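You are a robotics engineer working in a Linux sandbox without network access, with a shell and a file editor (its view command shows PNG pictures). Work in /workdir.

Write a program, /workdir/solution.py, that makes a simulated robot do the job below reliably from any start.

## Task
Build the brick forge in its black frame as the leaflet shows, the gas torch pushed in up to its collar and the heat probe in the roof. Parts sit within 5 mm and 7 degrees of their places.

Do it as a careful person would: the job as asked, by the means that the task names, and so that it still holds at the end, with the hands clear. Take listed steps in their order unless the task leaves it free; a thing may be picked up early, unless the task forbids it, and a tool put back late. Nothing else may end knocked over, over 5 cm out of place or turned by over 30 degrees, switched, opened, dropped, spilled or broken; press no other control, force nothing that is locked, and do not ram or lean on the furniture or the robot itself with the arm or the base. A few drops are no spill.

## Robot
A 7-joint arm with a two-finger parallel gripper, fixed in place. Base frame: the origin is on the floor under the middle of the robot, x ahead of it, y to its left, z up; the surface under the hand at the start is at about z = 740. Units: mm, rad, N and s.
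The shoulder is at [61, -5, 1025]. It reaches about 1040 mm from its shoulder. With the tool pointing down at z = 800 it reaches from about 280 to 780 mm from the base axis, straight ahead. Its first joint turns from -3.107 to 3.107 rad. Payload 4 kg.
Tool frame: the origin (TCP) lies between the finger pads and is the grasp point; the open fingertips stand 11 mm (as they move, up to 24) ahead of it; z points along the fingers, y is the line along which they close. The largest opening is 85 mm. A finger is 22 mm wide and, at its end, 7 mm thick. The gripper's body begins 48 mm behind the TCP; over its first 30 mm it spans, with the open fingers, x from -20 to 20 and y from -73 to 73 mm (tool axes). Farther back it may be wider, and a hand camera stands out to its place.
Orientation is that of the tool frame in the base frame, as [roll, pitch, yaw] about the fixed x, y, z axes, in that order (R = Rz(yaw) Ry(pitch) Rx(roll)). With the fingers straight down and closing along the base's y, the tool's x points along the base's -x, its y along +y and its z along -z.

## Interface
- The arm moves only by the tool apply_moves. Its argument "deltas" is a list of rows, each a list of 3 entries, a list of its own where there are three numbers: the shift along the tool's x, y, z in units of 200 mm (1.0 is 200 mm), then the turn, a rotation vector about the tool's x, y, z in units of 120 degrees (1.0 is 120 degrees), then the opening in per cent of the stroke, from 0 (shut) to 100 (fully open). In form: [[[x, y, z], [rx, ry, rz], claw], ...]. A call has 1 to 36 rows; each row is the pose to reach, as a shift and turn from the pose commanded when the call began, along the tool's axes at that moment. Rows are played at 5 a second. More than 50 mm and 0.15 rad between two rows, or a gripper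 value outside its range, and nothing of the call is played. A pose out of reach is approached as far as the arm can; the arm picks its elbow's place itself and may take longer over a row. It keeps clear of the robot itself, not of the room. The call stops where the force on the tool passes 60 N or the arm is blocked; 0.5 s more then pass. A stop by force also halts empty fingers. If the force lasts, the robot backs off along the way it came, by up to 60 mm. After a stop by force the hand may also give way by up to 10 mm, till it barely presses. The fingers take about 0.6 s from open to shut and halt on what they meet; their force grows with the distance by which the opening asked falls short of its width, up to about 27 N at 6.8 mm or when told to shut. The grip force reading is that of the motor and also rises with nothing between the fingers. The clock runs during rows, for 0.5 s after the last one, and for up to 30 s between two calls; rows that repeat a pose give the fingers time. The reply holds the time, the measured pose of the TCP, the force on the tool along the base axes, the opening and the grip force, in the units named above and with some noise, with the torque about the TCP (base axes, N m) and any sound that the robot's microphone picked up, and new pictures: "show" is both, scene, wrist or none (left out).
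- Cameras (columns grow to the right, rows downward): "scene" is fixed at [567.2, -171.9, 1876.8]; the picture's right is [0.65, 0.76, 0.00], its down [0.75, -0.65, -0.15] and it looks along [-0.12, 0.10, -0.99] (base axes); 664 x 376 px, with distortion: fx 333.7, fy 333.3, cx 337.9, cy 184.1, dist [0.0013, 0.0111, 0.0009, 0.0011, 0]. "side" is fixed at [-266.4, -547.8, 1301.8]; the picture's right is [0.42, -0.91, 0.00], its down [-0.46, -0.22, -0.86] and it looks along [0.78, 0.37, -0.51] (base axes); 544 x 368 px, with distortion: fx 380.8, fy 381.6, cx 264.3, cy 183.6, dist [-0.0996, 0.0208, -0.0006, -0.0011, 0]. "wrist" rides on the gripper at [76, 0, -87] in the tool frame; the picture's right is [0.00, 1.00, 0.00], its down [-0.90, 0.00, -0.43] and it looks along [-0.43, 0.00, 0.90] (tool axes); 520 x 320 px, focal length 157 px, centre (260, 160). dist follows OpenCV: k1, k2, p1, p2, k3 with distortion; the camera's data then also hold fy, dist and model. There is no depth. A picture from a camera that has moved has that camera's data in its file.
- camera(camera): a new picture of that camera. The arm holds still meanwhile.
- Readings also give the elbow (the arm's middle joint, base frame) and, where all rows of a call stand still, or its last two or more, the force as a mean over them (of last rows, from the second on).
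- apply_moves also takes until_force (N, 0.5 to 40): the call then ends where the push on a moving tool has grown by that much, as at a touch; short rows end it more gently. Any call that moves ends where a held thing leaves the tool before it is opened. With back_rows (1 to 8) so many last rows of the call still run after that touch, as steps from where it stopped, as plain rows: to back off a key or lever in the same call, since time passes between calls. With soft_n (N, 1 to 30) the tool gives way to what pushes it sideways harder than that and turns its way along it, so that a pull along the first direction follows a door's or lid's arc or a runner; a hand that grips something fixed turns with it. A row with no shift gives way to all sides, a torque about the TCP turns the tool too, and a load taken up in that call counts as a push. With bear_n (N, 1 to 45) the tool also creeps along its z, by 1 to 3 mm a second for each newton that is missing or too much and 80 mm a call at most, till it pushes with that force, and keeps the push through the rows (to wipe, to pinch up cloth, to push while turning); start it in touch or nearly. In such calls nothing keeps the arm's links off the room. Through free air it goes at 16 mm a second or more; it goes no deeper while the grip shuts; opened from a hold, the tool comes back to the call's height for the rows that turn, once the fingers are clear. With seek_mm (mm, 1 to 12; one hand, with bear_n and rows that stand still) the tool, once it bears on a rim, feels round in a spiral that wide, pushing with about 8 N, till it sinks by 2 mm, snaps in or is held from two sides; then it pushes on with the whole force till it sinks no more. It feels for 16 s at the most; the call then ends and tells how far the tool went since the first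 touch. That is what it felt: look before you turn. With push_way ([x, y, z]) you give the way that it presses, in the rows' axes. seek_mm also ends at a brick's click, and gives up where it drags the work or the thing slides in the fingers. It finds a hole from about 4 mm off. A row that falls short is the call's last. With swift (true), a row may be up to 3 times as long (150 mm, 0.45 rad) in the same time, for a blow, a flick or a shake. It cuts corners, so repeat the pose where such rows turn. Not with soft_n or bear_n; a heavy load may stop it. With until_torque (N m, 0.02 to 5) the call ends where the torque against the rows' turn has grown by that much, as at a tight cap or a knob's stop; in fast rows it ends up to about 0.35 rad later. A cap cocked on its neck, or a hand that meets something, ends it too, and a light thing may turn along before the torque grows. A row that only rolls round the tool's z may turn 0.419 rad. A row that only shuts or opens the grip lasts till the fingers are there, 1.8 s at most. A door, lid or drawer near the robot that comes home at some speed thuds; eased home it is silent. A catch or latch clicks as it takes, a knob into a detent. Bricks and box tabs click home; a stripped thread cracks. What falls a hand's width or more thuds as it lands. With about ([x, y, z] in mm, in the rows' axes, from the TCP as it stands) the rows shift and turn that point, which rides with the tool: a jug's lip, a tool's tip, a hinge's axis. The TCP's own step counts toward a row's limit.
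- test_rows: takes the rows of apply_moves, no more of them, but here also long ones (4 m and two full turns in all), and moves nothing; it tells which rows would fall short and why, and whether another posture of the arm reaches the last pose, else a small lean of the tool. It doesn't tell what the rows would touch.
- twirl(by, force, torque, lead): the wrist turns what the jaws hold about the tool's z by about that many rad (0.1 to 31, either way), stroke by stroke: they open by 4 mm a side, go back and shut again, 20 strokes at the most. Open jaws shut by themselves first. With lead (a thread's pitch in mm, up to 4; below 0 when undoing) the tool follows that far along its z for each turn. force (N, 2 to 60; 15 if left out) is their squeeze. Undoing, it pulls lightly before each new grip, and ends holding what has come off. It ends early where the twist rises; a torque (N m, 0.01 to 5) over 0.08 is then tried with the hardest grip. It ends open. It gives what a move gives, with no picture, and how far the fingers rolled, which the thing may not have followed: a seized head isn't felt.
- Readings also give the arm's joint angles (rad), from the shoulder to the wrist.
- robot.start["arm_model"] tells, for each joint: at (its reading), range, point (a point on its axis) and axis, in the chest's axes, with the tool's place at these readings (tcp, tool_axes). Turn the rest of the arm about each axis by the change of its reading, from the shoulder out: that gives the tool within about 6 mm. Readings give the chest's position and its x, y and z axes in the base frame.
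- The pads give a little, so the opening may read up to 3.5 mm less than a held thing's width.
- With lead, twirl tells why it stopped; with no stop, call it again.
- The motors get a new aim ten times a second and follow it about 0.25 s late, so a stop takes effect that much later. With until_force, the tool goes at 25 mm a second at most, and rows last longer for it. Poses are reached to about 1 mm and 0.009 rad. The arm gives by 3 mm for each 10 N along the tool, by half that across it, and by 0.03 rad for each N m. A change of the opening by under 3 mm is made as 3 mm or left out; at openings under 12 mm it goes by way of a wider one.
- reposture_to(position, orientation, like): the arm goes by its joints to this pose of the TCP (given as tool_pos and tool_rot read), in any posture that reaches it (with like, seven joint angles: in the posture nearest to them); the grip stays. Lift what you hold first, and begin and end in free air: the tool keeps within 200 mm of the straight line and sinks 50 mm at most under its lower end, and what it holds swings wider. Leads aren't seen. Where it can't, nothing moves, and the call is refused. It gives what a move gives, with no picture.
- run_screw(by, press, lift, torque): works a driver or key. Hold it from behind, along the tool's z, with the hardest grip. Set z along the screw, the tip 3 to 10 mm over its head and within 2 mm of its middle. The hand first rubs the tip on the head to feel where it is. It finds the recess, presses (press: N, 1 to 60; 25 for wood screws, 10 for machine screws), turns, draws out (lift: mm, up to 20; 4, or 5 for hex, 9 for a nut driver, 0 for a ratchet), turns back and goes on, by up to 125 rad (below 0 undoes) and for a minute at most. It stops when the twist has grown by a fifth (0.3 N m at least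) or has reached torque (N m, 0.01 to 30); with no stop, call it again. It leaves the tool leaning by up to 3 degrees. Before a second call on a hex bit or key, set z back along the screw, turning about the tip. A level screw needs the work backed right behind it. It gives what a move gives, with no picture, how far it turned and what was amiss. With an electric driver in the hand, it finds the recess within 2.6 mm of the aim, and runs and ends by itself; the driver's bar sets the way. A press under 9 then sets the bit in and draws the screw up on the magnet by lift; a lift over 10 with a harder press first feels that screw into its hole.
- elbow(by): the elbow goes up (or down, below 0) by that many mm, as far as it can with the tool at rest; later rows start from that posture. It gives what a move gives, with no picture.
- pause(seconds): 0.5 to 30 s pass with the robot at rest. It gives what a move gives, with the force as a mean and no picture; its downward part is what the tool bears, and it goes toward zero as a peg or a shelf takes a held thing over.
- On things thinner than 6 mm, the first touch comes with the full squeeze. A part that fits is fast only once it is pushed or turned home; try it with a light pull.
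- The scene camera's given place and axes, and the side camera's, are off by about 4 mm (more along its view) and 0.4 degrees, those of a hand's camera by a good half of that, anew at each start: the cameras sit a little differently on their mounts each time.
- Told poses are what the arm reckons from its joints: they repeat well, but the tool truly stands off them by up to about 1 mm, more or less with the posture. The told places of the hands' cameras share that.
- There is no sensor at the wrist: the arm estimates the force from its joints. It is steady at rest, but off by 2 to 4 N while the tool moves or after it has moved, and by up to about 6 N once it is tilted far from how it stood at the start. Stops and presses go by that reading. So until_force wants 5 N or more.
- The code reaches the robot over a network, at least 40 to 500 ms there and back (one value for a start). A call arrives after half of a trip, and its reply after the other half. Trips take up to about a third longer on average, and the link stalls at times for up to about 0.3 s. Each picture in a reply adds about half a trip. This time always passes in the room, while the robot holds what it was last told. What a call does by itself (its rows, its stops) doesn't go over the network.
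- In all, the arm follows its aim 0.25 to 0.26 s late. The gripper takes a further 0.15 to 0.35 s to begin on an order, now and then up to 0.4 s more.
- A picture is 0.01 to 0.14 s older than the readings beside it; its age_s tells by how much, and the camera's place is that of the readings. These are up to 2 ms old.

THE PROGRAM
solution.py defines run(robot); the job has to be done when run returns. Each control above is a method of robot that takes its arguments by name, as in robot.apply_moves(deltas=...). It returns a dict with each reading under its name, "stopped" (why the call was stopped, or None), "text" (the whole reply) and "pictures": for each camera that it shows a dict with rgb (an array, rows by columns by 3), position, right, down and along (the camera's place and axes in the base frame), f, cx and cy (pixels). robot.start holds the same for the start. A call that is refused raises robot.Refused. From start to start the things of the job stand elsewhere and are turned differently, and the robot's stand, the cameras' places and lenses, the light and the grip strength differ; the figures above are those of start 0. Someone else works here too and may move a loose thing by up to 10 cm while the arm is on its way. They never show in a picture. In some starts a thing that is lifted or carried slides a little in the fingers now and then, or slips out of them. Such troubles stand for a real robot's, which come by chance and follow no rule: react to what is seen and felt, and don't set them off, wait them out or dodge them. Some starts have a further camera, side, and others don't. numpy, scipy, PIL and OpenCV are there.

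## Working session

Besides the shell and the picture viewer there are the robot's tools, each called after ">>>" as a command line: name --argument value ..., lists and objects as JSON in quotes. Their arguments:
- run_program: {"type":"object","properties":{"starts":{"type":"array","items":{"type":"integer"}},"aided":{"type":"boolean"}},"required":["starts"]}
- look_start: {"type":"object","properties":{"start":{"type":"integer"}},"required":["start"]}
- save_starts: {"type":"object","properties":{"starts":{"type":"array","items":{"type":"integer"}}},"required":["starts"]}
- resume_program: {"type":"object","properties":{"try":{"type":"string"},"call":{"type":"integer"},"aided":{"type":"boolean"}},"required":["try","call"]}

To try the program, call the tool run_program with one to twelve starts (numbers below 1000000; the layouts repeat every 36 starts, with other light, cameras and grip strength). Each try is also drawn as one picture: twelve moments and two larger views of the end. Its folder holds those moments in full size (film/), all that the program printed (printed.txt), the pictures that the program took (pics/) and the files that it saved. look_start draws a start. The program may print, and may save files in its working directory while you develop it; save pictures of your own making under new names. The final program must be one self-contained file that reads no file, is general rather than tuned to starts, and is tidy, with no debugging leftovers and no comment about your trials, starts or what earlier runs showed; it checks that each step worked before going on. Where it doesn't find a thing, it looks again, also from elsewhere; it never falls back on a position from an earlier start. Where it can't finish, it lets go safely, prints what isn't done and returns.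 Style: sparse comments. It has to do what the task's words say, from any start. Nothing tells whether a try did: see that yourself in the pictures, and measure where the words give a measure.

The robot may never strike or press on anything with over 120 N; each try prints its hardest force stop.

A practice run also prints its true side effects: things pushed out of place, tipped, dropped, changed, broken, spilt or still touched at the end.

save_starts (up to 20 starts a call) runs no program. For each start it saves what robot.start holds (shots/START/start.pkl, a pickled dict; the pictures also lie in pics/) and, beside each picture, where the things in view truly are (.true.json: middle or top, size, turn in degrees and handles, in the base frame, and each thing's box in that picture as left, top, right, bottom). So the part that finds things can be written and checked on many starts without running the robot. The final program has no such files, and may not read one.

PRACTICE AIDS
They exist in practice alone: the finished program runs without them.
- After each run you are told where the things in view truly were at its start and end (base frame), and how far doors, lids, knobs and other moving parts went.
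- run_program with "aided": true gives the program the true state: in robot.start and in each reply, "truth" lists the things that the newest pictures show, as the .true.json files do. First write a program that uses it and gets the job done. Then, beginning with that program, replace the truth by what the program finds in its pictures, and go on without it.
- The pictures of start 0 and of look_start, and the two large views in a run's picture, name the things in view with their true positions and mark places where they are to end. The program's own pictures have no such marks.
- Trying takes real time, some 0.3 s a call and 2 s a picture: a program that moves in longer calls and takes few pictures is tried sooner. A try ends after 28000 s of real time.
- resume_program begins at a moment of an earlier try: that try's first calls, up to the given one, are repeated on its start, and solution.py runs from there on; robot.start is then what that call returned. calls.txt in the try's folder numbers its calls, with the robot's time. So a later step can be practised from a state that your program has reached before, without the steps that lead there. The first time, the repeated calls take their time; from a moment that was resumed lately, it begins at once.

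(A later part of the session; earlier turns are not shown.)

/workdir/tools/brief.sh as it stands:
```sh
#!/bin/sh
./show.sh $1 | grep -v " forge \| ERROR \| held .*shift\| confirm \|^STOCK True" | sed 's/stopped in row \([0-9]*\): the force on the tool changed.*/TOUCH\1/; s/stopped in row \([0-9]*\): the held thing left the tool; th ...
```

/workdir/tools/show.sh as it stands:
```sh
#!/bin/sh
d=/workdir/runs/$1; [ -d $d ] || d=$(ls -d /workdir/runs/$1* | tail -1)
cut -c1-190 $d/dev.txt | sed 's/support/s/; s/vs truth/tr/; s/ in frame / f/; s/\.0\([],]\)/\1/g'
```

```bash
cd /workdir; cat src/g_plan.py
```

```text
# ---------------------------------------------------------------- planning

class Step:
    """A part's place in the frame's axes, and the offsets by which it gets there.

    The first offset is above all else, the second is the last one in free air. A part that goes into the part of
    another step, its base, follows that one's shift."""

    def __init__(self, name, shape, place, entry, R=None, base=None):
        self.name, self.shape, self.T, self.base = name, shape, pose(place, R), base
        self.entry = np.array(entry, float)
        self.inward = EY if shape is TORCH else -EZ
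        across, size = EZ if shape is TORCH else EY, 3.0 if shape is PROBE else 1.4
        self.nudges = [size * (a * EX + b * across) for a, b in NUDGES]
        # A part in a hole is guided by it, and the probe adds its own play to that of its brick.
        self.play = SEATED + 6 * shape.is_round * (1 - np.abs(self.inward)) - 0.9 * (shape is CROWN) * EY

    def goals(self, world):
        if self.shape is PROBE:
            turns = [EX * a for a in np.arange(16) * np.pi / 8]
        else:
            turns = [0 * EX] + ([] if self.shape is TORCH else list(np.pi * np.eye(3)))
        T = world.frame.T @ self.T
        if self.base in world.placed:
            T = shifted(T, (world.placed[self.base].at - apply(world.frame.T, self.base.T[:3, 3])) * [1, 1, 0])
        return [T @ pose(R=rot(w)) for w in turns]

    def nearest(self, world, T):
        return min(self.goals(world), key=lambda goal: apart(goal, T)[1])

    def way(self, world, T):
        return [shifted(T, world.frame.T[:3, :3] @ d) for d in self.entry]

    def error(self, world, thing):
        """How far the thing's corners, or the ends of its axis, lie from their places, in the frame's axes."""
        P = np.outer(self.shape.profile[[0, -1], 0], EX) if self.shape.is_round else self.shape.boxes.corners()[0]
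        return (apply(thing.T, P) - apply(self.nearest(world, thing.T), P)) @ world.frame.T[:3, :3]

    def seated(self, world, thing, slack=0.0):
        return (np.abs(self.error(world, thing)) < self.play + slack).all()


def wall_step(name, side):
    """In beside the posts' flanges, back to the plate, out to the posts, down."""
    entry = [(-4, -16, 104), (-4, -16, 36), (-3, -15, 23), (0.8, -15, 23), (0.8, 1.2, 23), (0.5, 1, 0)]
    return Step(name, WALL, (0, 44.5 * side, LEDGE + 38), np.multiply(entry, (1, side, 1)))


def roof_step(name, end):
    entry = [(-4, 0, 50), (-4, 0, 26), (-4, 0, 6), (1, 0, 5), (1, 0, 0)]
    return Step(name, ROOF, (52 * end, 0, EAVES + 16), np.multiply(entry, (end, 1, 1)))


def door_step(name, side):
    entry = [(-12, 0, 110), (-7, 0, 30), (0.3, 0, 20), (0.3, 0, 0)]
    return Step(name, DOOR, (-97, 40.5 * side, FLOOR + 41), entry)


SEATED = np.array([3.5, 3.5, 2.4])
NUDGES = ((0, 0), (0, -1), (0, 1), (-1, 0), (1, 0), (0, -2), (0, 2))
EAVES = LEDGE + 76
PLAIN, DRILLED = wall_step("plain wall", 1), wall_step("drilled wall", -1)
MIDDLE = Step("drilled roof brick", CROWN, (0, 0, EAVES + 26), [(0, 0, 64), (0, 0, 42), (0, 0, 0)])
STEPS = [
    Step("hearth slab", HEARTH, (0, 0, FLOOR + 11),
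         [(-4, 0, 110), (-4, 0, 48), (-4, 0, 22), (0.6, 0, 17), (0.6, 0, 0)]),
    PLAIN, DRILLED,
    Step("back brick", BACK, (60, 0, FLOOR + 51.75), [(-6, 0, 92), (-6, 0, 68), (-5, 0, 6), (0.5, 0, 5), (0.5, 0, 0)]),
    roof_step("back roof brick", 1), roof_step("front roof brick", -1), MIDDLE,
    Step("gas torch", TORCH, (0, -120.5, 58), [(0, -42, 65), (0, -38, 24), (0, -35, 0.5), (0, 0, 0.5)],
         rot(EZ * np.pi / 2), DRILLED),
    Step("heat probe", PROBE, (0, 0, EAVES + 32.5), [(0, 0, 96), (0, 0, 76), (0, 0, 0)], rot(EY * np.pi / 2), MIDDLE),
    door_step("left door", 1), door_step("right door", -1)]
TILTS = [s * t for t in (0, 0.12, 0.24, 0.37, 0.5, 0.65, 0.8, 0.92) for s in {1, -1 if t else 1}]
OVERHEAD = 96.0
WIDEST, RELEASE = 78.0, 10.0
ROOMY, TIGHT = 2.5, 0.5
NOTHING = Boxes([], [])
# Ways across the table: how high the load goes, and how near the shoulder it is drawn.
DETOURS = ((0, np.inf), (135, np.inf), (180, np.inf), (135, 600), (200, np.inf), (200, 560), (240, 520), (300, 480))


def last_step(shape):
    return max(k for k, step in enumerate(STEPS) if step.shape is shape)


def levelled(T):
    """The same pose of a turned shape, rolled so that its y axis lies level."""
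    y = np.cross(EZ, T[:3, 0]) if abs(T[2, 0]) < 0.98 else T[:3, 1]
    return facing(T[:3, 3], np.cross(T[:3, 0], y), T[:3, 0])


def holds(thing):
    """Where the pads may take the thing: point, closing axis, top, how far the tips pass the point, width, cost."""
    if thing.shape is TORCH:
        spots = [(x, 21, abs(x - 26) / 40) for x in (30, 36, 23, 10, -8, -28)] + [(76, 25, 2.5)]
        return [(EX * x, EY, EZ, d, w, c + (13 - d) / 16) for x, w, c in spots for d in (13, 9, 5)]
    if thing.shape is PROBE:
        spots = ((-35.5, 28, 0), (-4, 10, 2.5), (10, 10, 3), (24, 10, 4))
        return [(EX * x, EY, EZ, d, w, c + (9 - d) / 8) for x, w, c in spots for d in (9, 6, 4)]
    h, axes, found = thing.shape.boxes.h[0], np.eye(3), []
    k = np.abs(thing.T[2, :3]).argmax()
    top = axes[k] * np.sign(thing.T[2, k])
    for j in (j for j in range(3) if j != k and h[j] < 42):
        i = 3 - j - k
        for shift, depth in itertools.product((0, -5, 5, -14, 14, -26, 26, -42, 42), (28, 20, 14, 10)):
            if abs(shift) < max(h[i] - 10, 6) and depth < 2 * h[k]:
                cost = abs(shift) / 18 + (shift / 30) ** 2 + 12 / depth + (depth < 12) + (h[j] > h[i]) * 0.1
                found.append((axes[i] * shift + top * (h[k] - depth / 2), axes[j], top, depth / 2, 2 * h[j], cost))
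    return found


def turns_needed(shape, T):
    """How many quarter turns in the hand, each about the line along which the fingers close, set a brick upright."""
    k = np.abs(T[2, :3]).argmax()
    return 0 if shape.is_round or k == 2 else 1 if shape.boxes.h[0][1 - k] < WIDEST / 2 else 2


class Grip:
    """G is the tool in the thing's axes, T the tool at the pick. A leaning pick tips the thing into line with it."""

    def __init__(self, G, T, width, cost, lean):
        self.G, self.T, self.width, self.cost, self.lean = G, T, width, cost, lean
        self.opening = self.approach = self.lift = None


# A move with no step sets the thing aside, away from some boxes.
Move = collections.namedtuple("Move", "thing grip step away")
Push = collections.namedtuple("Push", "thing down end up")


class World:
    def __init__(self, kin, table, half):
        self.kin, self.table, self.half = kin, table, half
        self.frame, self.fixed, self.loose, self.placed, self.failed = None, [], [], {}, []
        x, y = half + 20
        self.top = Boxes.spans([(-x, x, -y, y, -50, 0)]).at(table)
        self.overhead = Boxes.spans([(-x, x, -y, y, 0, OVERHEAD - 12)]).at(table)
        self.room = Boxes.join([
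            Boxes.spans(mirrored([(-x, x, y, y + 50, 0, 900)]) + [(x, x + 50, -y, y, 0, 900)]).at(table),
            Boxes.spans([(-65, 65, -65, 65, 0, 360)]).at(flat(*kin.shoulder[:2], 0))])

    @property
    def forge(self):
        return [self.frame, *self.placed.values()]

    @property
    def things(self):
        return self.forge + self.fixed + self.loose

    @property
    def undone(self):
        return [step for step in STEPS if step not in self.placed]

    def solid(self, *without):
        return Boxes.join([self.room] + [t.boxes for t in self.things if t not in without])

    def covering(self, step):
        """The later steps whose parts stand in the way of this one's."""
        way = self.placed[step].shape.boxes.along(step.way(self, step.nearest(self, self.placed[step].T)))
        return [s for s in STEPS[STEPS.index(step) + 1:] if s in self.placed and way.gap(self.placed[s].boxes) < -0.8]

    def unplace(self, step):
        for later in self.covering(step):
            if later in self.placed:
                self.unplace(later)
        self.loose.append(self.placed.pop(step))

    def bed(self, thing):
        """Sets a thing that lies nearly at rest exactly on the table or in its stand; tells whether it does."""
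        T = levelled(thing.T) if thing.shape.is_round else thing.T
        stands = [t for t in self.fixed if t.shape is CRADLE and np.hypot(*(t.at - thing.at)[:2]) < 15]
        play = 3.5 if thing.boxes.gap(self.solid(thing, *stands)) > 1 else 0.5
        for rest in [pose(CRADLED * EZ)] if stands else thing.shape.rests:
            up = T[:3, :3] @ rest[2, :3]
            if np.linalg.norm(up - EZ) < 0.025 * play and abs(T[2, 3] - TABLE - rest[2, 3]) < play:
                thing.T = shifted(turned(T, np.cross(up, EZ)), (TABLE + rest[2, 3] - T[2, 3]) * EZ)
                return True
        return False

    def reachable(self, poses):
        return all(self.kin.ease(T) > 0 for T in poses)

    def route(self, A, B, body, solid):
        """Rows from A to B that keep the body clear of everything; None where there are none."""
        need, wide = min(12, body.along([A, B]).gap(solid) - 1.5), Boxes.join([solid, self.overhead])
        for level, far in DETOURS:
            up, down = (self.climb(T, body, level, far) for T in (A, B))
            rows = through(A, up) + self.kin.sweep(up[-1], down[-1]) + through(down[-1], down[::-1] + [B])
            poses = through(A, rows, 20)
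            midway = [T for T in poses if all(np.hypot(*(T - E)[:2, 3]) > 30 or apart(T, E)[1] > 0.35 for E in (A, B))]
            if all(self.kin.ease(T) > -0.06 for T in (up[-1], down[-1])) and body.along(midway).gap(wide) > 12 \
                    and body.along(poses).gap(solid) > need:
                return rows
        return None

    def climb(self, T, body, level, far):
        """Poses that lift the body to that level, as straight as the arm can, and then draw it in."""
        levels = np.arange(body.at(T).corners()[..., 2].min() - TABLE + 33, level + 32, 33).clip(max=level)
        return [self.raised(T, body, h) for h in levels] + [self.raised(T, body, level, far)]

    def raised(self, T, body, level, far=np.inf):
        """The pose with the body lifted to that level; where the wrist cannot follow, the whole arm swings up."""
        out = (T[:3, 3] - self.kin.shoulder) * [1, 1, 0]
        up = max(0, TABLE + level - body.at(T).corners()[..., 2].min())
        lifted = self.kin.within(shifted(T, up * EZ - unit(out) * max(0, np.linalg.norm(out) - far)))
        if self.kin.ease(lifted) > -0.06:
            return lifted
        return turned(T, np.cross(out, EZ) * up / (out @ out), self.kin.shoulder)

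    def grips(self, thing):
        """All ways to take the thing from above, the most promising first."""
        is_round = thing.shape.is_round
        if is_round:
            thing.T = levelled(thing.T)
        leans = (0, 0.2, -0.2, 0.4, -0.4, 0.6, -0.6) if is_round else (0, 0.08, 0.15, 0.22, 0.3, 0.38, 0.46, -0.2, -0.4)
        if is_round and abs(thing.T[2, 0]) > 0.7:
            leans = np.arange(-5, 7) * np.pi / 6
        outward, options = heading(azimuth(thing.at - self.kin.shoulder)), []
        for p, axis, top, beyond, width, cost in holds(thing):
            along, about = np.cross(axis, top), apply(thing.T, p)
            hinge = thing.T[:3, :3] @ along
            hinge = hinge * (1 if is_round or np.cross(hinge, -EZ) @ outward > 0 else -1)
            turns = [turned(np.eye(4), hinge * lean, about) @ thing.T for lean in leans]
            for tilt in TILTS:
                z = along * np.sin(tilt) - top * np.cos(tilt)
                G = facing(p + z * (beyond - fingertip(width)), z, np.cross(axis, z))
                for G in (G, G * [-1, -1, 1, 1]):
                    base = cost + 2.5 * thing.shape.end_on(apply(G, EYE))
                    for lean, turn in zip(leans, turns):
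                        T, lean = turn @ G, 0 if is_round else abs(lean)
                        if T[2, 2] < -0.55:
                            options.append(Grip(G, T, width, base + 8 * lean + (lean > 0) + 3 * (1 + T[2, 2]), lean))
        return sorted(options, key=lambda g: g.cost)

    def rise(self, T, way, body):
        """Poses that lead from T along the way till the body is above all loose things."""
        far = max(45, (TABLE + OVERHEAD + 4 - body.at(T).corners()[..., 2].min()) / way[2])
        return [self.kin.within(shifted(T, way * s)) for s in np.linspace(0, far, int(far / 14) + 2)[1:]]

    def pick(self, thing, grip, solid, margin):
        """Finds the grip its opening and its ways in and out. Gives the cost of their tightness, or None."""
        shut = hand(round(grip.width))
        own = thing.shape.boxes.at(inv(grip.G))
        if shut.at(grip.T).gap(self.top) < 1.5 or shut.grown(-0.6).gap(own) < -0.5 * thing.shape.is_round:
            return None
        if shut.at(grip.T).gap(solid) < margin + 0.5:
            return None
        options = []
        for spare in (26, 18, 12, 8):
            opening = min(85, round(grip.width + spare))
            body = hand(opening)
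            if body.at(grip.T).gap(self.top) < 1.5:
                continue
            for way in (-grip.T[:3, 2], EZ):
                path = self.rise(grip.T, way, body)
                swept = Boxes.join([body.along([grip.T, *path]), shut.at(grip.T)])
                gap = min(swept.gap(solid), 1.5 * body.along([grip.T, *path]).gap(thing.boxes))
                if gap > margin and self.reachable(path[-1:]):
                    options.append((5 / (gap + 0.7) - 0.001 * spare, opening, path))
                if gap > 8 or grip.T[2, 2] < -0.999:
                    break
            if options and options[-1][0] < 0.4:
                break
        if not options:
            return None
        cost, grip.opening, grip.approach = min(options, key=lambda o: o[0])
        walls = Boxes.join(t.boxes for t in self.things if t.shape is WALL)
        stuck = thing.shape is TORCH and walls.distance(apply(thing.T, 88 * EX))[0] < 3
        drawn = [shifted(grip.T, -40 * stuck * thing.T[:3, 0])]
        for way in (EZ, -grip.T[:3, 2]):
            path = self.rise(drawn[0], way, Boxes.join([shut, own]))
            grip.lift = drawn * int(stuck) + path
            if self.reachable(path[-1:]) and shut.along(grip.lift).gap(solid) > margin - 0.5 \
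                    and own.along(path).gap(solid) > min(0.5, thing.boxes.gap(solid) - 1):
                return cost
        return None

    def put(self, way, width, solid, margin=1.5):
        """The cost of the hand's taking this way in and its way out again, or None."""
        end = way[-1]
        if end[2, 2] > -0.55 or not self.reachable([end, way[0]]):
            return None
        body = hand(min(85, round(width + RELEASE)))
        swept = Boxes.join([hand(round(width)).along(through(way[0], way, 15)), body.at(end)])
        gap = min(swept.gap(solid), swept.gap(self.top))
        if gap < margin:
            return None
        for out in (-end[:3, 2], EZ):
            path = self.rise(end, out, body)
            if body.along(path).gap(solid) > margin and self.reachable(path[-1:]):
                return 3 / max(gap, 0.5) + 3 * (1 + end[2, 2]) + 2 * max(0, 0.3 - self.kin.ease(end)), path
        return None

    def seating(self, step, G, width, solid, margin):
        """The best of the step's goals for a thing held by G, as (cost, goal, way out), or None."""
        options = []
        for goal in step.goals(self):
            result = self.put(step.way(self, goal @ G), width, solid, margin)
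            if result:
                options.append((result[0], goal, result[1]))
        return min(options, key=lambda o: o[0], default=None)

    def grip_for(self, thing, step, margin=ROOMY, solid=None, near=None):
        """The best grip for the step, or with no step for setting the thing aside; None where there is none."""
        solid = solid or self.solid(thing)
        if step and turns_needed(thing.shape, thing.T):
            return None
        best, least, sequels, stop = None, np.inf, {}, np.inf
        for grip in self.grips(thing):
            if grip.cost > min(least - 0.6, stop):
                break
            ease, key = self.kin.ease(grip.T), id(grip.G)
            if not step and key not in sequels:
                sequels[key] = self.resting(thing, grip.G, grip.width)
            if step and step.shape.is_round and step.shape.end_on(apply(grip.G, EYE)):
                continue
            if ease <= 0 or not sequels.get(key, True) or grip.cost + sequels.get(key, [0])[0] > least:
                continue
            tightness = self.pick(thing, grip, solid, margin)
            if tightness is None:
                continue
            if key not in sequels:
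                sequels[key] = self.seating(step, grip.G, grip.width, solid, 0.6 * margin)
            if sequels[key]:
                failures = sum(np.less(apart(T, grip.T), (12, 0.2)).all() for T in self.failed)
                cost = grip.cost + tightness + 2 * max(0, 0.3 - ease) + sequels[key][0] + 2 * failures
                if near is not None:
                    cost += 0.4 * min(1.0, apart(near, grip.T)[1] * 5)
                if cost < least:
                    best, least = grip, cost
                    stop = min(stop, grip.cost + 1.2 + tightness) if step and not failures else stop
        return best

    def resting(self, thing, G, width):
        """How a thing held by G is best set on the table, as (cost, pose): upright, else turned a step that way."""
        options, aim = [], max(turns_needed(thing.shape, thing.T) - 1, 0)
        for T in thing.shape.rests:
            tool = T @ G
            if tool[2, 2] < -0.55 and hand(round(width)).at(tool).corners()[..., 2].min() > 1.5:
                options.append((3 * (1 + tool[2, 2]) + 10 * (turns_needed(thing.shape, T) - aim), T))
        return min(options, key=lambda o: o[0], default=None)

    def parking(self, thing, G, width, away):
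        """A free place for the held thing, away from those boxes and easy to take from, as (goal, way out)."""
        rest, solid = self.resting(thing, G, width), self.solid(thing)
        if rest is None:
            return None
        P = grid(self.table, self.half)[::3, ::3]
        site = Boxes.spans([(-190, 120, -110, 110, 0, 50), (-60, 60, -270, 0, 0, 50)]).at(self.frame.T)
        crowd = Boxes.join([solid, site, away])
        room = np.array([crowd.distance(row + 15 * EZ) for row in P])
        edge = (self.half - np.abs(apply(inv(self.table), P)[..., :2])).min(2)
        room = np.minimum(room, edge)
        far = np.linalg.norm((P - self.kin.shoulder)[..., :2], axis=2)
        outline = thing.shape.boxes.at(rest[1]).corners().reshape(-1, 3)
        outline = np.concatenate([outline * f for f in (1, 0.5, 0)])
        options = []
        for i, j in zip(*np.nonzero((room > 45) & (far > 300) & (far < 660))):
            for yaw in np.arange(8) * np.pi / 4 if i % 2 == j % 2 == 0 else ():
                T = flat(*P[i, j, :2], azimuth(P[i, j] - self.kin.shoulder) + yaw)
                u, v = np.round(apply(inv(self.table) @ T, outline)[:, :2] / (3 * CELL) + np.divide(room.shape, 2)).T
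                gap = room[np.int32(u.clip(0, len(room) - 1)), np.int32(v.clip(0, room.shape[1] - 1))].min()
                cost = 60 / max(gap, 1) + abs(far[i, j] - 480) / 150 + np.linalg.norm(P[i, j] - thing.at) / 600
                if gap > 22:
                    options.append((cost + 120 / edge[i, j], T @ rest[1]))
        turns = turns_needed(thing.shape, rest[1])
        step = next((s for s in self.undone if s.shape is thing.shape and not turns), None)
        found = []
        for _, goal in sorted(options, key=lambda o: o[0])[:200]:
            result = self.put([shifted(goal @ G, EZ * (OVERHEAD + 4)), goal @ G], width, solid)
            if result and result[0] < 2.5 + 3 * (1 + (rest[1] @ G)[2, 2]):
                found.append((goal, result[1]))
                twin = Thing(thing.shape, goal)
                grip = self.grip_for(twin, step, solid=solid)
                if grip and (step or self.resting(twin, grip.G, grip.width)[0] < 5):
                    return found[-1]
                if len(found) > 5:
                    break
        return found[0] if found else None

    def hinders(self, step, thing):
        """The loose things that keep the thing from being brought to the step's place."""
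        goal = Thing(step.shape, step.goals(self)[0])
        path = step.shape.boxes.along(through(goal.T, step.way(self, goal.T)[::-1], 15))
        near = sorted((t for t in self.loose if t is not thing and t.boxes.distance(goal.at)[0] < 220),
                      key=lambda t: t.boxes.distance(goal.at)[0])
        chamber = Boxes.spans([(-114, 77, -61, 61, 0, 150)]).at(self.frame.T)
        inside = [t for t in near if t.boxes.gap(path) < 4 or t.boxes.gap(chamber) < -1]
        if inside:
            return sorted(inside, key=lambda t: -last_step(t.shape))
        tools = {id(g.G): g for g in self.grips(goal)[:600]}.values()
        for count in range(len(near) + 1):
            solid = self.solid(thing, *near[:count])
            if any(self.seating(step, g.G, g.width, solid, 0.6 * ROOMY) for g in tools):
                return near[count - 1:count] if count else []
        return []

    def walled_in(self, part):
        """The loose things, but for that part, that the growing forge would put out of the hand's reach."""
        found = []
        for thing in self.loose:
            last = last_step(thing.shape)
            if thing is not part and thing.boxes.distance(self.frame.at)[0] < 200 and last:
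                built = [s.shape.boxes.at(self.frame.T @ s.T) for s in STEPS[:last]]
                solid = Boxes.join([self.solid(*self.loose)] + built)
                if not self.grip_for(thing, None, solid=solid):
                    found.append(thing)
        return found

    def next_move(self, step, thing):
        """What to carry next for the step's sake; None where nothing helps."""
        place = step.shape.boxes.at(step.goals(self)[0]).grown(70)
        for other in self.hinders(step, thing):
            move = self.aside(other, place)
            if move:
                return move
        grip = self.grip_for(thing, step)
        direct = grip and Move(thing, grip, step, NOTHING)
        if grip and sum(apart(T, grip.T)[0] < 30 for T in self.failed) < 2:
            return direct
        return self.aside(thing, NOTHING) or direct

    def aside(self, thing, away, waiting=()):
        """The move that sets the thing aside, or first a neighbour that is in the hand's way, or else a push."""
        grip = self.grip_for(thing, None)
        if grip is None and len(waiting) < 2:
            bare = self.solid(*self.loose)
            grip = self.grip_for(thing, None, solid=bare) or self.grip_for(thing, None, TIGHT, bare)
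            if grip:
                swept = hand(grip.opening).along([grip.T, *grip.approach, *grip.lift])
                swept = Boxes.join([swept, thing.shape.boxes.at(inv(grip.G)).along(grip.lift)])
                for other in sorted(self.loose, key=lambda t: t.boxes.gap(swept)):
                    if other is not thing and other not in waiting and other.boxes.gap(swept) < ROOMY + 1:
                        move = self.aside(other, Boxes.join([away, thing.boxes.grown(60)]), (*waiting, thing))
                        if move:
                            return move
                grip = self.grip_for(thing, None, TIGHT)
        return Move(thing, grip, None, away) if grip else self.push(thing)

    def push(self, thing):
        """A push with shut fingers that slides the thing to where it can be taken, or a far one nearer; else None."""
        solid, size = self.solid(thing), np.ptp(thing.shape.boxes.corners(), axis=(0, 1))
        length = max((thing.T[:3, :3] * size).T, key=lambda v: np.hypot(*v[:2]))
        ways = [heading(azimuth(length) + turn * np.pi / 4) for turn in (0, 4, 2, 6, 1, 3, 5, 7)]
        out = (thing.at - self.kin.shoulder) * [1, 1, 0]
        inward = [way for way in ways if np.linalg.norm(out) > 760 and way @ unit(out) < -0.6]
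        for freeing, options, lengths in ((True, ways, (45, 80, 120)), (False, inward, (120, 80, 45))):
            for way, far in itertools.product(options, lengths):
                twin = Thing(thing.shape, shifted(thing.T, far * way))
                swept = thing.shape.boxes.along(between(thing.T, twin.T, 8))
                if swept.gap(solid) > min(1, thing.boxes.gap(solid) - 1) \
                        and (np.abs(apply(inv(self.table), twin.at)[:2]) < self.half - 50).all() \
                        and (not freeing or self.grip_for(twin, None, 2 * ROOMY, solid)):
                    push = self.stroke(thing, way, far, Boxes.join([solid, self.top]))
                    if push:
                        return push
        return None

    def stroke(self, thing, way, far, solid):
        """The fingers' way down behind the thing, on with it so far, and up again.

        Fingers that slant far over the thing hook its top edge, and straighten as they draw it along."""
        body, side, corners = hand(0), np.cross(EZ, way), thing.boxes.corners()
        rear = np.r_[thing.at[:2], max(corners[..., 2].min(), TABLE)] + way * ((corners - thing.at) @ way).min()
        slants = itertools.product((0, -0.3, 0.3, 0.7, -0.7, -1, -1.2, -1.45, -1.75),
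                                   (0, 0.15, -0.15, 0.35, -0.35, 0.6, -0.6), (0, 0.2, -0.2, 0.5, -0.5, 0.8, -0.8))
        for (ahead, across, off), x in itertools.product(sorted(slants, key=np.linalg.norm), (side, -side, way, -way)):
            z, hook = unit(ahead * way + across * side - EZ), ahead < -0.5
            tip = rear + 45 * off * side + (np.clip(np.ptp(corners[..., 2]) - 2, 14, 31) if hook else 9) * EZ
            poses = (facing(tip - back * way - fingertip(0) * z, z, x) for back in range(12, 90, 3))
            T = next((T for T in itertools.takewhile(lambda T: self.reachable([T]), poses)
                      if body.at(T).gap(thing.boxes) > 4), None)
            if T is None or body.at(T).gap(solid) < 2 or body.at(shifted(T, 40 * way)).gap(thing.boxes) > -3:
                continue
            end = shifted(turned(T, hook * far / 300 * np.cross(way, EZ), apply(T, fingertip(0) * EZ)), (far + 6) * way)
            back = shifted(end, -6 * way)
            down, up = self.rise(T, EZ, hand(85))[::-1] + [T], [back] + self.rise(back, EZ, body)
            if self.reachable([down[0], end, up[-1]]) and body.along(down).gap(thing.boxes) > 3 \
                    and body.along(down + between(T, end, 10) + up).gap(solid) > 2:
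                return Push(thing, down, end, up)
        return None
```

```bash
cd /workdir; cat src/h_job.py
```

```text
# ---------------------------------------------------------------- the job

# Camera places over the table: share of its span as seen from the shoulder, distance, and the tool's outward lean.
ROUND = ((0.15, 520, 0.42), (0.5, 520, 0.42), (0.85, 520, 0.42), (0.7, 460, 0.03), (0.3, 460, 0.03))
OTHER_ROUND = ((0.05, 450, 0.2), (0.3, 620, 0.35), (0.5, 400, 0.05), (0.7, 620, 0.35), (0.95, 450, 0.2))


class Job:
    def __init__(self, robot):
        self.arm = Arm(robot)
        self.kin = self.arm.kin
        self.world = self.span = self.home = self.held = self.grip = self.G = self.width = None
        self.stands, self.harmless, self.cleared, self.searches = [], [], False, 0

    # -------- looking

    def table_span(self):
        """The bearings from the shoulder between which the scene camera shows the table."""
        view = View(self.arm.robot.start["pictures"]["scene"], Camera())
        a, r = np.meshgrid(np.linspace(-1.9, 1.9, 190), np.linspace(450, 750, 30))
        P = np.dstack([r * np.cos(a), r * np.sin(a), 0 * r]) + [*self.kin.shoulder[:2], TABLE]
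        view.camera.learn_table([view], P)
        tone, ok = view.sample(view.tone, P)
        return np.percentile(a[ok & view.camera.is_table(tone)], [3, 97])

    def look_round(self, places):
        poses = []
        for share, far, lean in places:
            out = heading(np.interp(share, (0, 1), self.span))
            eye = far * out + [*self.kin.shoulder[:2], TABLE + 400]
            poses.append(self.arm.aimed(eye, np.tan(lean) * out - EZ, out))
        if self.home is None:
            self.home = poses[0]
            self.arm.reposture(self.home)
        views = []
        for T in poses if apart(self.arm.aim, poses[0])[0] < apart(self.arm.aim, poses[-1])[0] else poses[::-1]:
            if self.world is None:
                self.arm.play(self.kin.sweep(self.arm.aim, T), 85)
            else:
                self.travel(T, 85)
            views.append(self.arm.look())
        return views

    def first_survey(self):
        self.span = self.table_span()
        views = self.look_round(ROUND)
        self.arm.camera.learn_table(views, grid(flat(*heading(self.span.mean())[:2] * 550, 0), (300, 300))[::3, ::3])
        for again in (True, False):
            table, half = find_table(views)
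            finder = Finder(views, table, half, [])
            leaflet = finder.fixture(LEAFLET, Boxes([7, 0, 0], [7, 210, 5]), 3, turns=(-0.5, 0.5), colour="steel")
            frame = finder.fixture(FRAME, FRAME.boxes, 8, turns=(0, 2 * np.pi))
            if frame or not again:
                break
            views += self.look_round(OTHER_ROUND)
        if not frame:
            raise Trouble("the frame is not in sight")
        large = [frame] + [t for shape in (WALL, CROWN, ROOF, HEARTH) for t in finder.bricks(shape, 1, 0.5)]
        fit(large, [STANDING] * len(large), views, finder.known, (3, 2, 2, 1.5), spread(0.45, 0.0009))
        self.world = World(self.kin, table, half)
        self.world.frame, self.world.loose = frame, large[1:]
        self.world.fixed = self.stands = [leaflet] if leaflet else []
        self.take_stock(views)
        views += self.measure_frame(views)
        if not self.take_stock(views):
            self.take_stock(views + self.look_round(OTHER_ROUND))

    def measure_frame(self, views):
        """Close views with the hand turned three ways tell the frame's place and the camera's own."""
        world, close = self.world, []
        middle = apply(world.frame.T, (-20, -30, 0))
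        for turn in (-1.8, 0, 1.8):
            x = heading(azimuth(middle - self.kin.shoulder) + turn)
            T = self.arm.aimed(middle + 45 * x + 255 * EZ, -EZ, x)
            if world.reachable([T]):
                self.travel(T)
                close.append(self.arm.look())
        still = [t for t in world.loose if not t.shape.is_round]
        fit([world.frame] + still, [STANDING] * (1 + len(still)), views + close, world.things,
            (10, 8, 6, 5, 4, 3, 3, 2, 2, 1.5, 1.5, 1.2), spread(2.5, 0.005))
        return close

    def take_stock(self, views):
        """Keeps the loose parts that the views show where they were and seeks the rest; tells whether all are found."""
        world = self.world
        kept = [t for t in world.loose if stays(t, views, world.things)]
        finder = Finder(views, world.table, world.half, world.forge + self.stands + kept)
        for step in world.undone[:1]:
            if step.shape.is_round and finder.missing(step.shape):
                way = step.way(world, step.goals(world)[0])
                finder.best_of([Thing(step.shape, T) for T in through(way[1], way[2:], 9)])
        for (sure, colour), shape in itertools.product(((0.7, None), (0.8, "any")), PARTS):
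            if not shape.is_round:
                finder.bricks(shape, 3, sure, colour)
        if not any(t.shape is HOLDER for t in self.stands):
            self.stands += filter(None, [finder.fixture(HOLDER, HOLDER.boxes.pick([0]), 69, (10, 35))])
        for shape in sorted(PARTS, key=lambda s: not s.is_round):
            places = [Thing(shape, step.goals(world)[0]) for step in world.undone[:1] if step.shape is shape]
            while finder.missing(shape) and (finder.anywhere(shape) or finder.best_of(places[:1])):
                places = []
        world.loose = [t for t in finder.known if t.shape in PARTS and t not in world.forge]
        if not any(t.shape is CRADLE for t in self.stands):
            self.stands += filter(None, [finder.cradle(next((t for t in world.loose if t.shape is TORCH), None))])
        world.fixed, self.cleared = self.stands + finder.leftovers(), False
        for thing in world.loose:
            for refine in (slide, roll, note_holes):
                refine(thing, views, world.things)
        return not any(finder.missing(shape) for shape in PARTS)

    def check_placed(self, views):
        """Counts those placed parts as loose again that the views show out of their places; tells whether all stay.

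        What is built in below the eaves is held by the frame, and too little of it shows to judge by."""
        world, count = self.world, len(self.world.placed)
        for step, covered in reversed([(step, world.covering(step)) for step in world.placed]):
            thing = world.placed[step]
            good, total = edge_count(thing, views, world.things)
            if total < (200 if covered else 60) or covered and step.T[2, 3] < EAVES:
                continue
            others, best = [t for t in world.things if t is not thing], thing
            for tie, refine in ((spread((6, 6, 0.3), (0.003, 0.003, 0.06)), slide), (FREE, slide), (FREE, shake)):
                twin = Thing(step.shape, best.T)
                fit([twin], [tie], views, others, (4, 3, 2, 1.5, 1.5))
                refine(twin, views, others)
                better = edge_count(twin, views, others)[0]
                if better > good + 0.15 * total + 20:
                    best, good = twin, better
            moved = best is not thing and not step.seated(world, best, 1.0)
            faint = not covered and (good / total < 0.42 or good / total + agreement(best, views, others) < 1.2)
            if moved or not covered:
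                thing.T = best.T
            if moved or faint or shows_through(thing, views, others):
                print(f"the {step.name} is out of its place")
                world.unplace(step)
        return len(world.placed) == count

    def survey(self, spot):
        """Seeks what has been lost or moved about the spot, and where a part is missing, from more places."""
        views = self.look_about(spot) + self.look_round(ROUND)
        near = np.linalg.norm((spot - self.world.frame.at)[:2]) < 250
        for again in (True, False):
            complete = self.take_stock(views)
            if (near or not again) and not self.check_placed(views):
                complete = self.take_stock(views)
            if complete or not again:
                break
            views += self.look_round(OTHER_ROUND) + self.look_into_forge()

    def look_into_forge(self):
        """Slanting views from the four sides of the forge, from other bearings each time."""
        frame, self.searches = self.world.frame, self.searches + 1
        bearings = azimuth(frame.T[:3, 0]) + 0.6 * (self.searches - 1) + np.arange(4) * np.pi / 2
        return [view for bearing in bearings
                for view in self.look_from(frame.at + 210 * heading(bearing) + 290 * EZ, frame.at + 50 * EZ)]

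    def look_from(self, eye, target):
        """A view of the target from about the eye's place, if the arm can get there."""
        out, solid = heading(azimuth(eye - self.kin.shoulder)), self.world.solid()
        for lean, turn in itertools.product((0, 0.3, 0.55), (0, 0.8, -0.8, 1.6, -1.6, 2.4, -2.4)):
            T = self.arm.aimed(eye, np.tan(lean) * out - EZ, rot(EZ * turn) @ out)
            x, y, z = apply(inv(T @ self.arm.lens), target)
            if abs(x) < 1.1 * z and -0.65 * z < y < 0 and self.world.reachable([T]):
                if hand(85).at(T).gap(solid) > 15 and self.world.route(self.arm.aim, T, hand(85), solid):
                    self.travel(T, 85)
                    return [self.arm.look()]
        return []

    def look_about(self, point):
        """Close views of the point from three sides."""
        views = []
        for turn in (-2.0, 0, 2.0):
            x = heading(azimuth(point - self.kin.shoulder) + turn)
            for lean in (0, 0.25, 0.5):
                z = np.tan(lean) * heading(azimuth(point - self.kin.shoulder)) - EZ
                T = self.arm.aimed([*(point + 95 * x)[:2], TABLE + 300], z, x)
                if self.world.reachable([T]) and self.world.route(self.arm.aim, T, hand(85), self.world.solid()):
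                    self.travel(T, 85)
                    views.append(self.arm.look())
                    break
        return views

    def wall_for(self, step, walls):
        """Tells the two walls apart by the hole, looking at their sides till it has been seen."""
        for wall, side in itertools.product(sorted(walls, key=lambda t: t.hole[1]), (1, -1)):
            if max(t.hole @ (1, -0.25) for t in walls) < 0.1:
                views = self.look_from(wall.at + 150 * side * wall.T[:3, 1] + 190 * EZ, wall.at)
                slide(wall, views, self.world.things)
                note_holes(wall, views, self.world.things)
        if max(t.hole[1] for t in walls) < 0.25:
            raise Trouble("the walls cannot be told apart")
        plain, drilled = sorted(walls, key=lambda t: (t.hole[0] + 0.03) / (t.hole[1] + 0.2))
        return drilled if step is DRILLED else plain

    def part_for(self, step):
        world = self.world
        parts = [t for t in world.loose if t.shape is step.shape]
        if len(parts) < (sum(s.shape is WALL for s in world.undone) if step.shape is WALL else 1):
            self.uncover()
            raise Trouble(f"the {step.name} is not in sight")
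        if step.shape is WALL and len(parts) == 2:
            return self.wall_for(step, parts)
        return min(parts, key=lambda t: np.linalg.norm(t.at - step.goals(world)[0][:3, 3]))

    def confirm(self, thing, view):
        """Refines a loose thing's place from a close view, and checks that nothing about it has been moved."""
        world, before = self.world, thing.T
        tie = STANDING if world.bed(thing) else spread((6, 6, 0.7), (0.02, 0.02, 0.1))
        fit([thing], [tie], [view], world.things, (8, 5, 3, 2, 1.5))
        slide(thing, [view], world.things)
        if apart(before, thing.T)[0] > 15 or support(thing, [view], world.things) < 0.55 \
                or agreement(thing, [view], world.things) < 0.48:
            thing.T = before
            raise Trouble(f"the {thing.name} is not where it was")
        note_holes(thing, [view], world.things)
        spots = [p for p in strange_spots(view, thing.at, world)
                 if all(np.linalg.norm(p - q) > 30 for q in self.harmless)]
        self.harmless += spots
        if spots:
            raise Trouble(f"something new lies near the {thing.name}")

    def see_held(self, view):
        """Finds how the held thing has slid or swivelled between the fingers; tells whether it could be made out."""
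        pad = apply(view.tool, EZ * (fingertip(self.width) - 10))
        self.held.T = view.tool @ inv(self.G)
        seen = track_held(self.held, facing(pad, view.tool[:3, 1], -EZ), view, self.world.things)
        self.G = inv(self.held.T) @ view.tool
        return seen

    def see_forge(self, view):
        """The arm's own errors change with its posture, so the forge is placed anew in the present view."""
        tie = spread((0.25, 0.25, 0.1), (1e-4, 1e-4, 0.002))
        fit([self.world.forge], [tie], [view], self.world.things, (2.5, 1.5, 1.2))

    # -------- moving

    def body(self, jaws=0):
        """The hand and what it holds, in the tool frame."""
        if self.held:
            return Boxes.join([hand(round(self.width)), self.held.shape.boxes.at(inv(self.G))])
        return hand(round(max(self.arm.opening, jaws)))

    def travel(self, T, jaws=None):
        rows = self.world.route(self.arm.aim, T, self.body(jaws or 0), self.world.solid(self.held))
        if rows is None:
            raise Trouble("no free way for the arm")
        arrived = self.arm.cruise(rows, jaws)
        self.check_hold()
        if not arrived:
            raise Trouble("the arm was stopped on its way")

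    def check_hold(self):
        if self.held and self.arm.opening < self.width - 6:
            thing, self.held = self.held, None
            self.world.loose.remove(thing)
            self.arm.grip(self.width)
            raise Trouble(f"the {thing.name} has slipped out of the fingers")

    def take(self, thing, grip, step):
        """Picks the thing up; tells whether the grip still served once the thing had been seen from close by."""
        arm = self.arm
        for _ in range(3):
            self.travel(grip.approach[-1], 85)
            self.confirm(thing, arm.look())
            grip = self.world.grip_for(thing, step, near=grip.T) or self.world.grip_for(thing, step, TIGHT, near=grip.T)
            if grip is None:
                return False
            far, angle = apart(arm.aim, grip.approach[-1])
            if far < 30 and angle < 0.15:
                break
        self.travel(grip.approach[-1], grip.opening)
        self.world.failed.append(grip.T)
        arm.follow(grip.approach[-2::-1] + [grip.T], until_force=8)
        if apart(arm.T, grip.T)[0] > 3.2:
            arm.follow([grip.approach[-1]])
            raise Trouble(f"the fingers met something on their way to the {thing.name}")
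        arm.grip(0)
        if not -4.5 < arm.opening - grip.width < 3 + 60 * grip.lean:
            arm.grip(grip.opening)
            arm.follow(grip.approach)
            raise Trouble(f"the fingers did not close on the {thing.name}")
        self.held, self.grip, self.width = thing, grip, grip.width
        self.G = grip.G @ pose(apply(inv(grip.T), arm.T[:3, 3]) * [1, 0, 1])
        first_try = all(apart(T, grip.T)[0] > 40 for T in self.world.failed[:-1])
        if first_try and not grip.lean and not (self.see_held(arm.look()) and apart(self.G, grip.G)[0] < 12):
            self.let_go(grip.approach, grip.opening)
            raise Trouble(f"the {thing.name} is not between the fingers as it should be")
        self.world.failed.pop()
        arm.follow(grip.lift)
        self.check_hold()
        self.see_held(arm.look())
        return True

    def let_go(self, out, opening=None):
        self.held = None
        self.arm.grip(opening or self.width + RELEASE)
        self.arm.follow(out)

    def set_aside(self, away=NOTHING):
        """Sets the held thing on the table. One that has swivelled too far is swivelled back by its touch."""
        thing, arm, world = self.held, self.arm, self.world
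        for G, avoid in itertools.product((self.G, self.grip.G), (away, NOTHING)):
            place = world.parking(thing, G, self.width, avoid)
            if place:
                break
        else:
            raise Trouble(f"no room to set the {thing.name} down")
        goal, out = place
        upright = G is self.G
        self.travel(world.raised(goal @ G, self.body(), OVERHEAD + 4))
        seen = self.see_held(arm.look())
        T = goal @ (self.G if upright else G)
        if seen and upright:
            arm.follow([shifted(T, 30 * EZ)])
        arm.follow([shifted(T, -(1.5 if seen else 10) * EZ)], until_force=6)
        self.check_hold()
        thing.T = goal
        self.let_go([shifted(P, arm.aim[:3, 3] - out[0][:3, 3]) for P in out[1:]])

    def seat(self, step):
        """Brings the held part to its place and lets go; tells whether the way it is held allowed that."""
        world, arm, thing = self.world, self.arm, self.held
        plan = world.seating(step, self.G, self.width, world.solid(thing), -1.0)
        if plan is None or arm.opening > self.width + 1.2:  # wider than the part: it is cocked between the pads
            return False
        goal, axes = plan[1], world.frame.T[:3, :3]
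        way = step.way(world, goal @ self.G)
        self.travel(way[0])
        for nudge in step.nudges:
            if arm.follow(way[1:2], until_force=9):
                arm.reckon()
            self.check_hold()
            view = arm.look()
            seen = self.see_held(view)
            self.see_forge(view)
            goal = step.nearest(world, goal)
            T = shifted(goal @ self.G, axes @ nudge)
            plan = seen and world.put(step.way(world, T), self.width, world.solid(thing), -1.0)
            if not plan:
                break
            way = step.way(world, T)
            arm.follow(way[1:] + [shifted(way[-1], 1.2 * axes @ step.inward)], until_force=9)
            self.check_hold()
            self.see_held(arm.look())
            if step.seated(world, thing):
                thing.T = goal
                self.let_go(plan[1])
                return True
            detours = [apart(a, arm.T)[0] + apart(b, arm.T)[0] - apart(a, b)[0] for a, b in zip(way, way[1:])]
            if arm.follow(way[max(np.argmin(detours), 1):0:-1], until_force=15):
                arm.reckon()
        arm.follow(way[:1])
        if plan:
            raise Trouble(f"the {step.name} does not go into its place")
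        return False

    def see_placed(self, step, thing):
        world, view = self.world, self.arm.look()
        fit([thing], [spread((2, 2, 0.5), (0.01, 0.01, 0.03))], [view], world.things, (4, 3, 2, 1.5))
        if support(thing, [view], world.things) < 0.45 or shows_through(thing, [view], world.things):
            raise Trouble(f"the {step.name} is not seen in its place")

    def shove(self, push):
        arm = self.arm
        self.travel(push.down[0], 85)
        self.confirm(push.thing, arm.look())
        arm.grip(0)
        if arm.follow(push.down[1:], until_force=8):
            arm.follow([push.end], until_force=12)
        arm.follow([shifted(T, arm.aim[:3, 3] - push.end[:3, 3]) for T in push.up])
        self.survey(arm.aim[:3, 3])

    def carry_out(self, move):
        if isinstance(move, Push):
            self.shove(move)
        elif self.take(move.thing, move.grip, move.step):
            if move.step and self.seat(move.step):
                self.see_placed(move.step, move.thing)
            else:
                self.set_aside(move.away)

    def uncover(self):
        """Sets aside one of the loose things that do not rest on the table, as a missing part may lie under it."""
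        moves = (self.world.aside(t, NOTHING) for t in self.world.loose if not self.world.bed(t))
        for move in itertools.islice(filter(None, moves), 1):
            self.carry_out(move)

    def clear_hand(self):
        """Lifts the hand, brings the arm back into its usual posture and sets down what is held."""
        arm = self.arm
        arm.follow(self.world.rise(arm.aim, EZ, self.body()), until_force=15)
        if not arm.in_posture:
            arm.follow([self.world.raised(arm.aim, self.body(), 270)])
            arm.reposture(self.home)
        self.check_hold()
        if self.held:
            self.set_aside()

    def advance(self, step):
        """Makes one move toward the step's end, or counts it as done if its part is in place."""
        world, part, move = self.world, self.part_for(step), None
        if not step.seated(world, part, 0.5):
            moves = () if self.cleared else (world.aside(t, NOTHING) for t in world.walled_in(part))
            move = next(filter(None, moves), None)
            self.cleared = move is None
            move = move or world.next_move(step, part)
        if move:
            self.carry_out(move)
        elif step.seated(world, part, 2.5):
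            world.loose.remove(part)
            world.placed[step] = part
        else:
            raise Trouble(f"the {step.name} cannot be reached")

    def build(self):
        self.first_survey()
        world, troubled = self.world, False
        moves, troubles = collections.Counter(), collections.Counter()
        while world.undone:
            step = world.undone[0]
            moves[step] += 1
            if moves[step] > 30 or max(troubles.values(), default=0) > 6:
                raise Trouble(f"the {step.name} could not be placed")
            try:
                if troubled:
                    spot = self.arm.aim[:3, 3]
                    self.clear_hand()
                    self.survey(spot)
                    troubled = False
                self.advance(world.undone[0])
                if not world.undone:
                    self.check_placed(self.look_about(world.frame.at))
            except (Trouble, self.arm.robot.Refused) as trouble:
                print(f"{step.name}: {trouble}")
                troubles[step, str(trouble)] += 1
                troubled = True

    def withdraw(self):
        """Leaves the hand empty and clear of everything."""
        if self.held:
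            try:
                self.clear_hand()
            except Trouble:
                if self.held:
                    self.arm.follow([shifted(self.arm.aim, (TABLE - self.arm.aim[2, 3]) * EZ)], until_force=6)
                    self.let_go([shifted(self.arm.aim, 100 * EZ)])
        if self.world:
            self.travel(self.world.raised(self.arm.aim, self.body(), 280, 480))


def run(robot):
    job = Job(robot)
    for part in (job.build, job.withdraw):
        try:
            part()
        except Exception as trouble:  # whatever it is, the hand must still let go and withdraw
            print(f"stopped: {trouble}")
    undone = [step.name for step in (job.world.undone if job.world else STEPS)]
    print("not done: " + ", ".join(undone) if undone else "the forge is built")
```

```bash
cd /workdir/tools; cat lg.py fr.py; ./brief.sh 051_start7218 | head -40; ls ../runs/051_start7218
```

```text
from sv import *
ALL={s.name:s for s in (FRAME,HOLDER,CRADLE,LEAFLET,HEARTH,WALL,BACK,ROOF,CROWN,DOOR,TORCH,PROBE)}
def rundir(r): return (glob.glob(f'/workdir/runs/{r}') or sorted(glob.glob(f'/workdir/runs/{r}*')))[-1] if not str(r).startswith('/') else r
def load(r): return pickle.load(open(rundir(r)+'/log.pkl','rb'))
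def state(L,i,tag=-1):
    p=L[i]; notes=p['notes']
    k=i
    while not notes and k>0: k-=1; notes=L[k]['notes']
    n=notes[tag] if isinstance(tag,int) else [x for x in notes if x['tag']==tag][-1]
    cam=Camera(); cam.mount[:]=n['mount']; cam.table=n['table']
    v=View(p,cam,p['tool'],p['opening'])
    things=[Thing(ALL.get(a) or Shape('clutter',Boxes([0,0,h[2]],h)),T.copy()) for a,T,h in n['things']]
    return v,things,n
def sheet(r,idx,z=1.5,cols=2,out='/tmp/s.png',over=True,box=None):
    L=load(r); ims=[]
    for i in idx:
        tag=-1
        if isinstance(i,tuple): i,tag=i
        v,things,n=state(L,i,tag)
        im=overlay(v,[t for t in things if t.name!='clutter'] if over else [],z); im=np.uint8(255*(im/255)**0.8)
        if box: im=im[int(box[1]*z):int(box[3]*z),int(box[0]*z):int(box[2]*z)].copy()
        cv2.putText(im,f'{i} {n["tag"]}',(4,16),0,0.55,(0,255,0),1); ims.append(im)
    while len(ims)%cols: ims.append(0*ims[0])
    save(out,np.vstack([np.hstack(ims[k:k+cols]) for k in range(0,len(ims),cols)]))
if __name__=='__main__':
    sheet(sys.argv[1],eval(sys.argv[2]),*map(eval,sys.argv[3:]))
def world_of(L,i,tag=-1):
    v,things,n=state(L,i,tag)
    st=pickle.load(open(sorted(glob.glob('/workdir/shots/*/start.pkl'))[0],'rb'))
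    w=World(Kinematics(st),*n['board']); w.frame=things[0]
    for t in things[1:]:
        s=next((s for s in STEPS if s.shape is t.shape and s not in w.placed and s.seated(w,t,1.5)),None)
        if s and things.index(t)!=n['held']: w.placed[s]=t
        else: (w.loose if t.shape in PARTS else w.fixed).append(t)
    return w,v,(things[n['held']] if n['held'] else None),n
"""views of a run that has no log, and a world borrowed from a logged run of the same start"""
from lg import *
import json
from PIL import Image
def pics(r):
    d=rundir(r); f=sorted(glob.glob(d+'/pics/*wrist.png'),key=lambda p:int(p.split('/')[-1].split('_')[0]))
    return [p for p in f if not p.endswith('/000_wrist.png')]
def fviews(r,idx,logged,cam):
    p0=load(logged)[0]; lens=inv(p0['tool'])@View(p0,Camera()).told; f=pics(r); out=[]
    for i in idx:
        p=json.load(open(f[i][:-4]+'.json')); p['rgb']=np.array(Image.open(f[i]).convert('RGB'))
        out.append(View(p,cam,View(p,cam).told@inv(lens),85))
    return out
def job_of(w):
    j=Job.__new__(Job); j.world=w; j.stands=[t for t in w.fixed if t.name!='clutter']; j.kin=w.kin; j.held=None; return j
def show(vs,things,c,z=3,w=85,h=65,cols=3):
    ims=[crop(v,things,c,z,w,h) for v in vs]
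    while len(ims)%cols: ims.append(0*ims[0])
    save('/tmp/s.png',np.vstack([np.hstack(ims[k:k+cols]) for k in range(0,len(ims),cols)]))
  ANYWHERE heat probe ('[413,-514,750]', '[-0.13,-0,0.99]', np.float64(0.9), 'tr [-1.8,0.4,0.4] tilt 82')
  ANYWHERE gas torch ('[338,-431,774]', '[0.01,0,1]', np.float64(0.82), 'tr [-1.2,0,-1.6] tilt 0')
FRAME [590.5,-222.8,740] -44.99 moved [1.5,-0.9,-0] mount [1.1,-1.5,-3.1,-1.3,0.7,-3.7]
MOVE hearth slab -> hearth slab c0.9 w55.0 o81 G [0,0,17] z [-0,0,-1] @167
   t109 play 8 jaws 0/54.8  off [-0.3,-0.1,-0.1] [-5,-0,1] F [1,-0,-6]  
   t116 play 9 jaws 0/54.8  off [-0.1,0,0.2] [-3,-1,0] F [0,0,-6]  
MOVE wall -> plain wall c0.4 w32.0 o58 G [0,0,33] z [0,-0,-1] @239
   t157 play 9 jaws 0/4.0  off [31.7,39.9,12.2] [-0,4,51] F [-2,0,-2] LEFT5 ['heard: thud']
TROUBLE the wall has slipped out of the fingers
PLACED 0.91
MOVE wall -> plain wall c0.4 w32.0 o58 G [0,0,33] z [0,0,-1] @318
MOVE wall -> drilled wall c3.3 w32.0 o58 G [-1,0,33] z [0.23,0.08,-0.97] @366
   t285 play 10 jaws 0/0.0  off [48.6,44.5,-5.3] [13,45,-416] F [-1,-0,-3] LEFT7 ['heard: thud']
TROUBLE the wall has slipped out of the fingers
PLACED 0.82 0.94
MOVE wall -> aside c1.5 w76.0 o85 G [-3,9,0] z [0.45,0.56,-0.7] @452
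   t384 play 12 jaws 0/25.6  off [230.3,-38.3,-16.6] [2,3,-2] F [2,-2,-2] LEFT4 ['heard: thud']
TROUBLE the wall has slipped out of the fingers
MOVE wall -> aside c1.5 w76.0 o85 G [-3,9,0] z [0.45,0.56,-0.7] @545
   t489 play 11 jaws 0/38.4  off [0.4,-0.2,124.3] [-0,-1,-1] F [-1,1,-0] LEFT8 ['heard: thud']
TROUBLE the wall has slipped out of the fingers
MOVE wall -> aside c3.7 w32.0 o58 G [-70,0,6] z [0.29,-0.55,-0.78] @665
   t587 play 11 jaws 0/0.0  off [-35.1,-26.6,58] [-4,-379,488] F [-0,0,-1] LEFT4 
TROUBLE the wall has slipped out of the fingers
  ANYWHERE wall
STOCK False 8 ['leafl', 'probe', 'torch', 'clutt', 'clutt', 'clutt'] holes crown [[0.02,0.82],[1.69,1.9]]
  ANYWHERE wall
STOCK False 8 ['leafl', 'probe', 'torch', 'clutt', 'clutt', 'clutt'] holes crown [[0.03,1.43],[3.5,4.28]]
PLACED 0.81 0.93
TROUBLE the drilled wall is not in sight
  ANYWHERE wall ('[664,-765,795]', '[-0.01,0.17,-0.98]', np.float64(0.71), 'tr [41.4,-574.1,-2.9] tilt 0')
PLACED 0.83 0.87
TROUBLE the drilled wall cannot be reached
  NOT STAYING wall [664,-765,795] 0.03 0.65
  ANYWHERE wall
STOCK False 8 ['leafl', 'probe', 'torch', 'clutt', 'clutt'] holes crown [[0.03,0.81],[1.62,1.9]]
  ANYWHERE wall
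STOCK False 8 ['leafl', 'probe', 'torch', 'clutt', 'clutt', 'clutt'] holes crown [[0.05,1.41],[4.3,5.17]]
PLACED 0.85 0.89
TROUBLE the drilled wall is not in sight
calls.txt
dev.txt
film
film.png
frame.pkl
log.pkl
offs.txt
pics
printed.txt
solution.py
```

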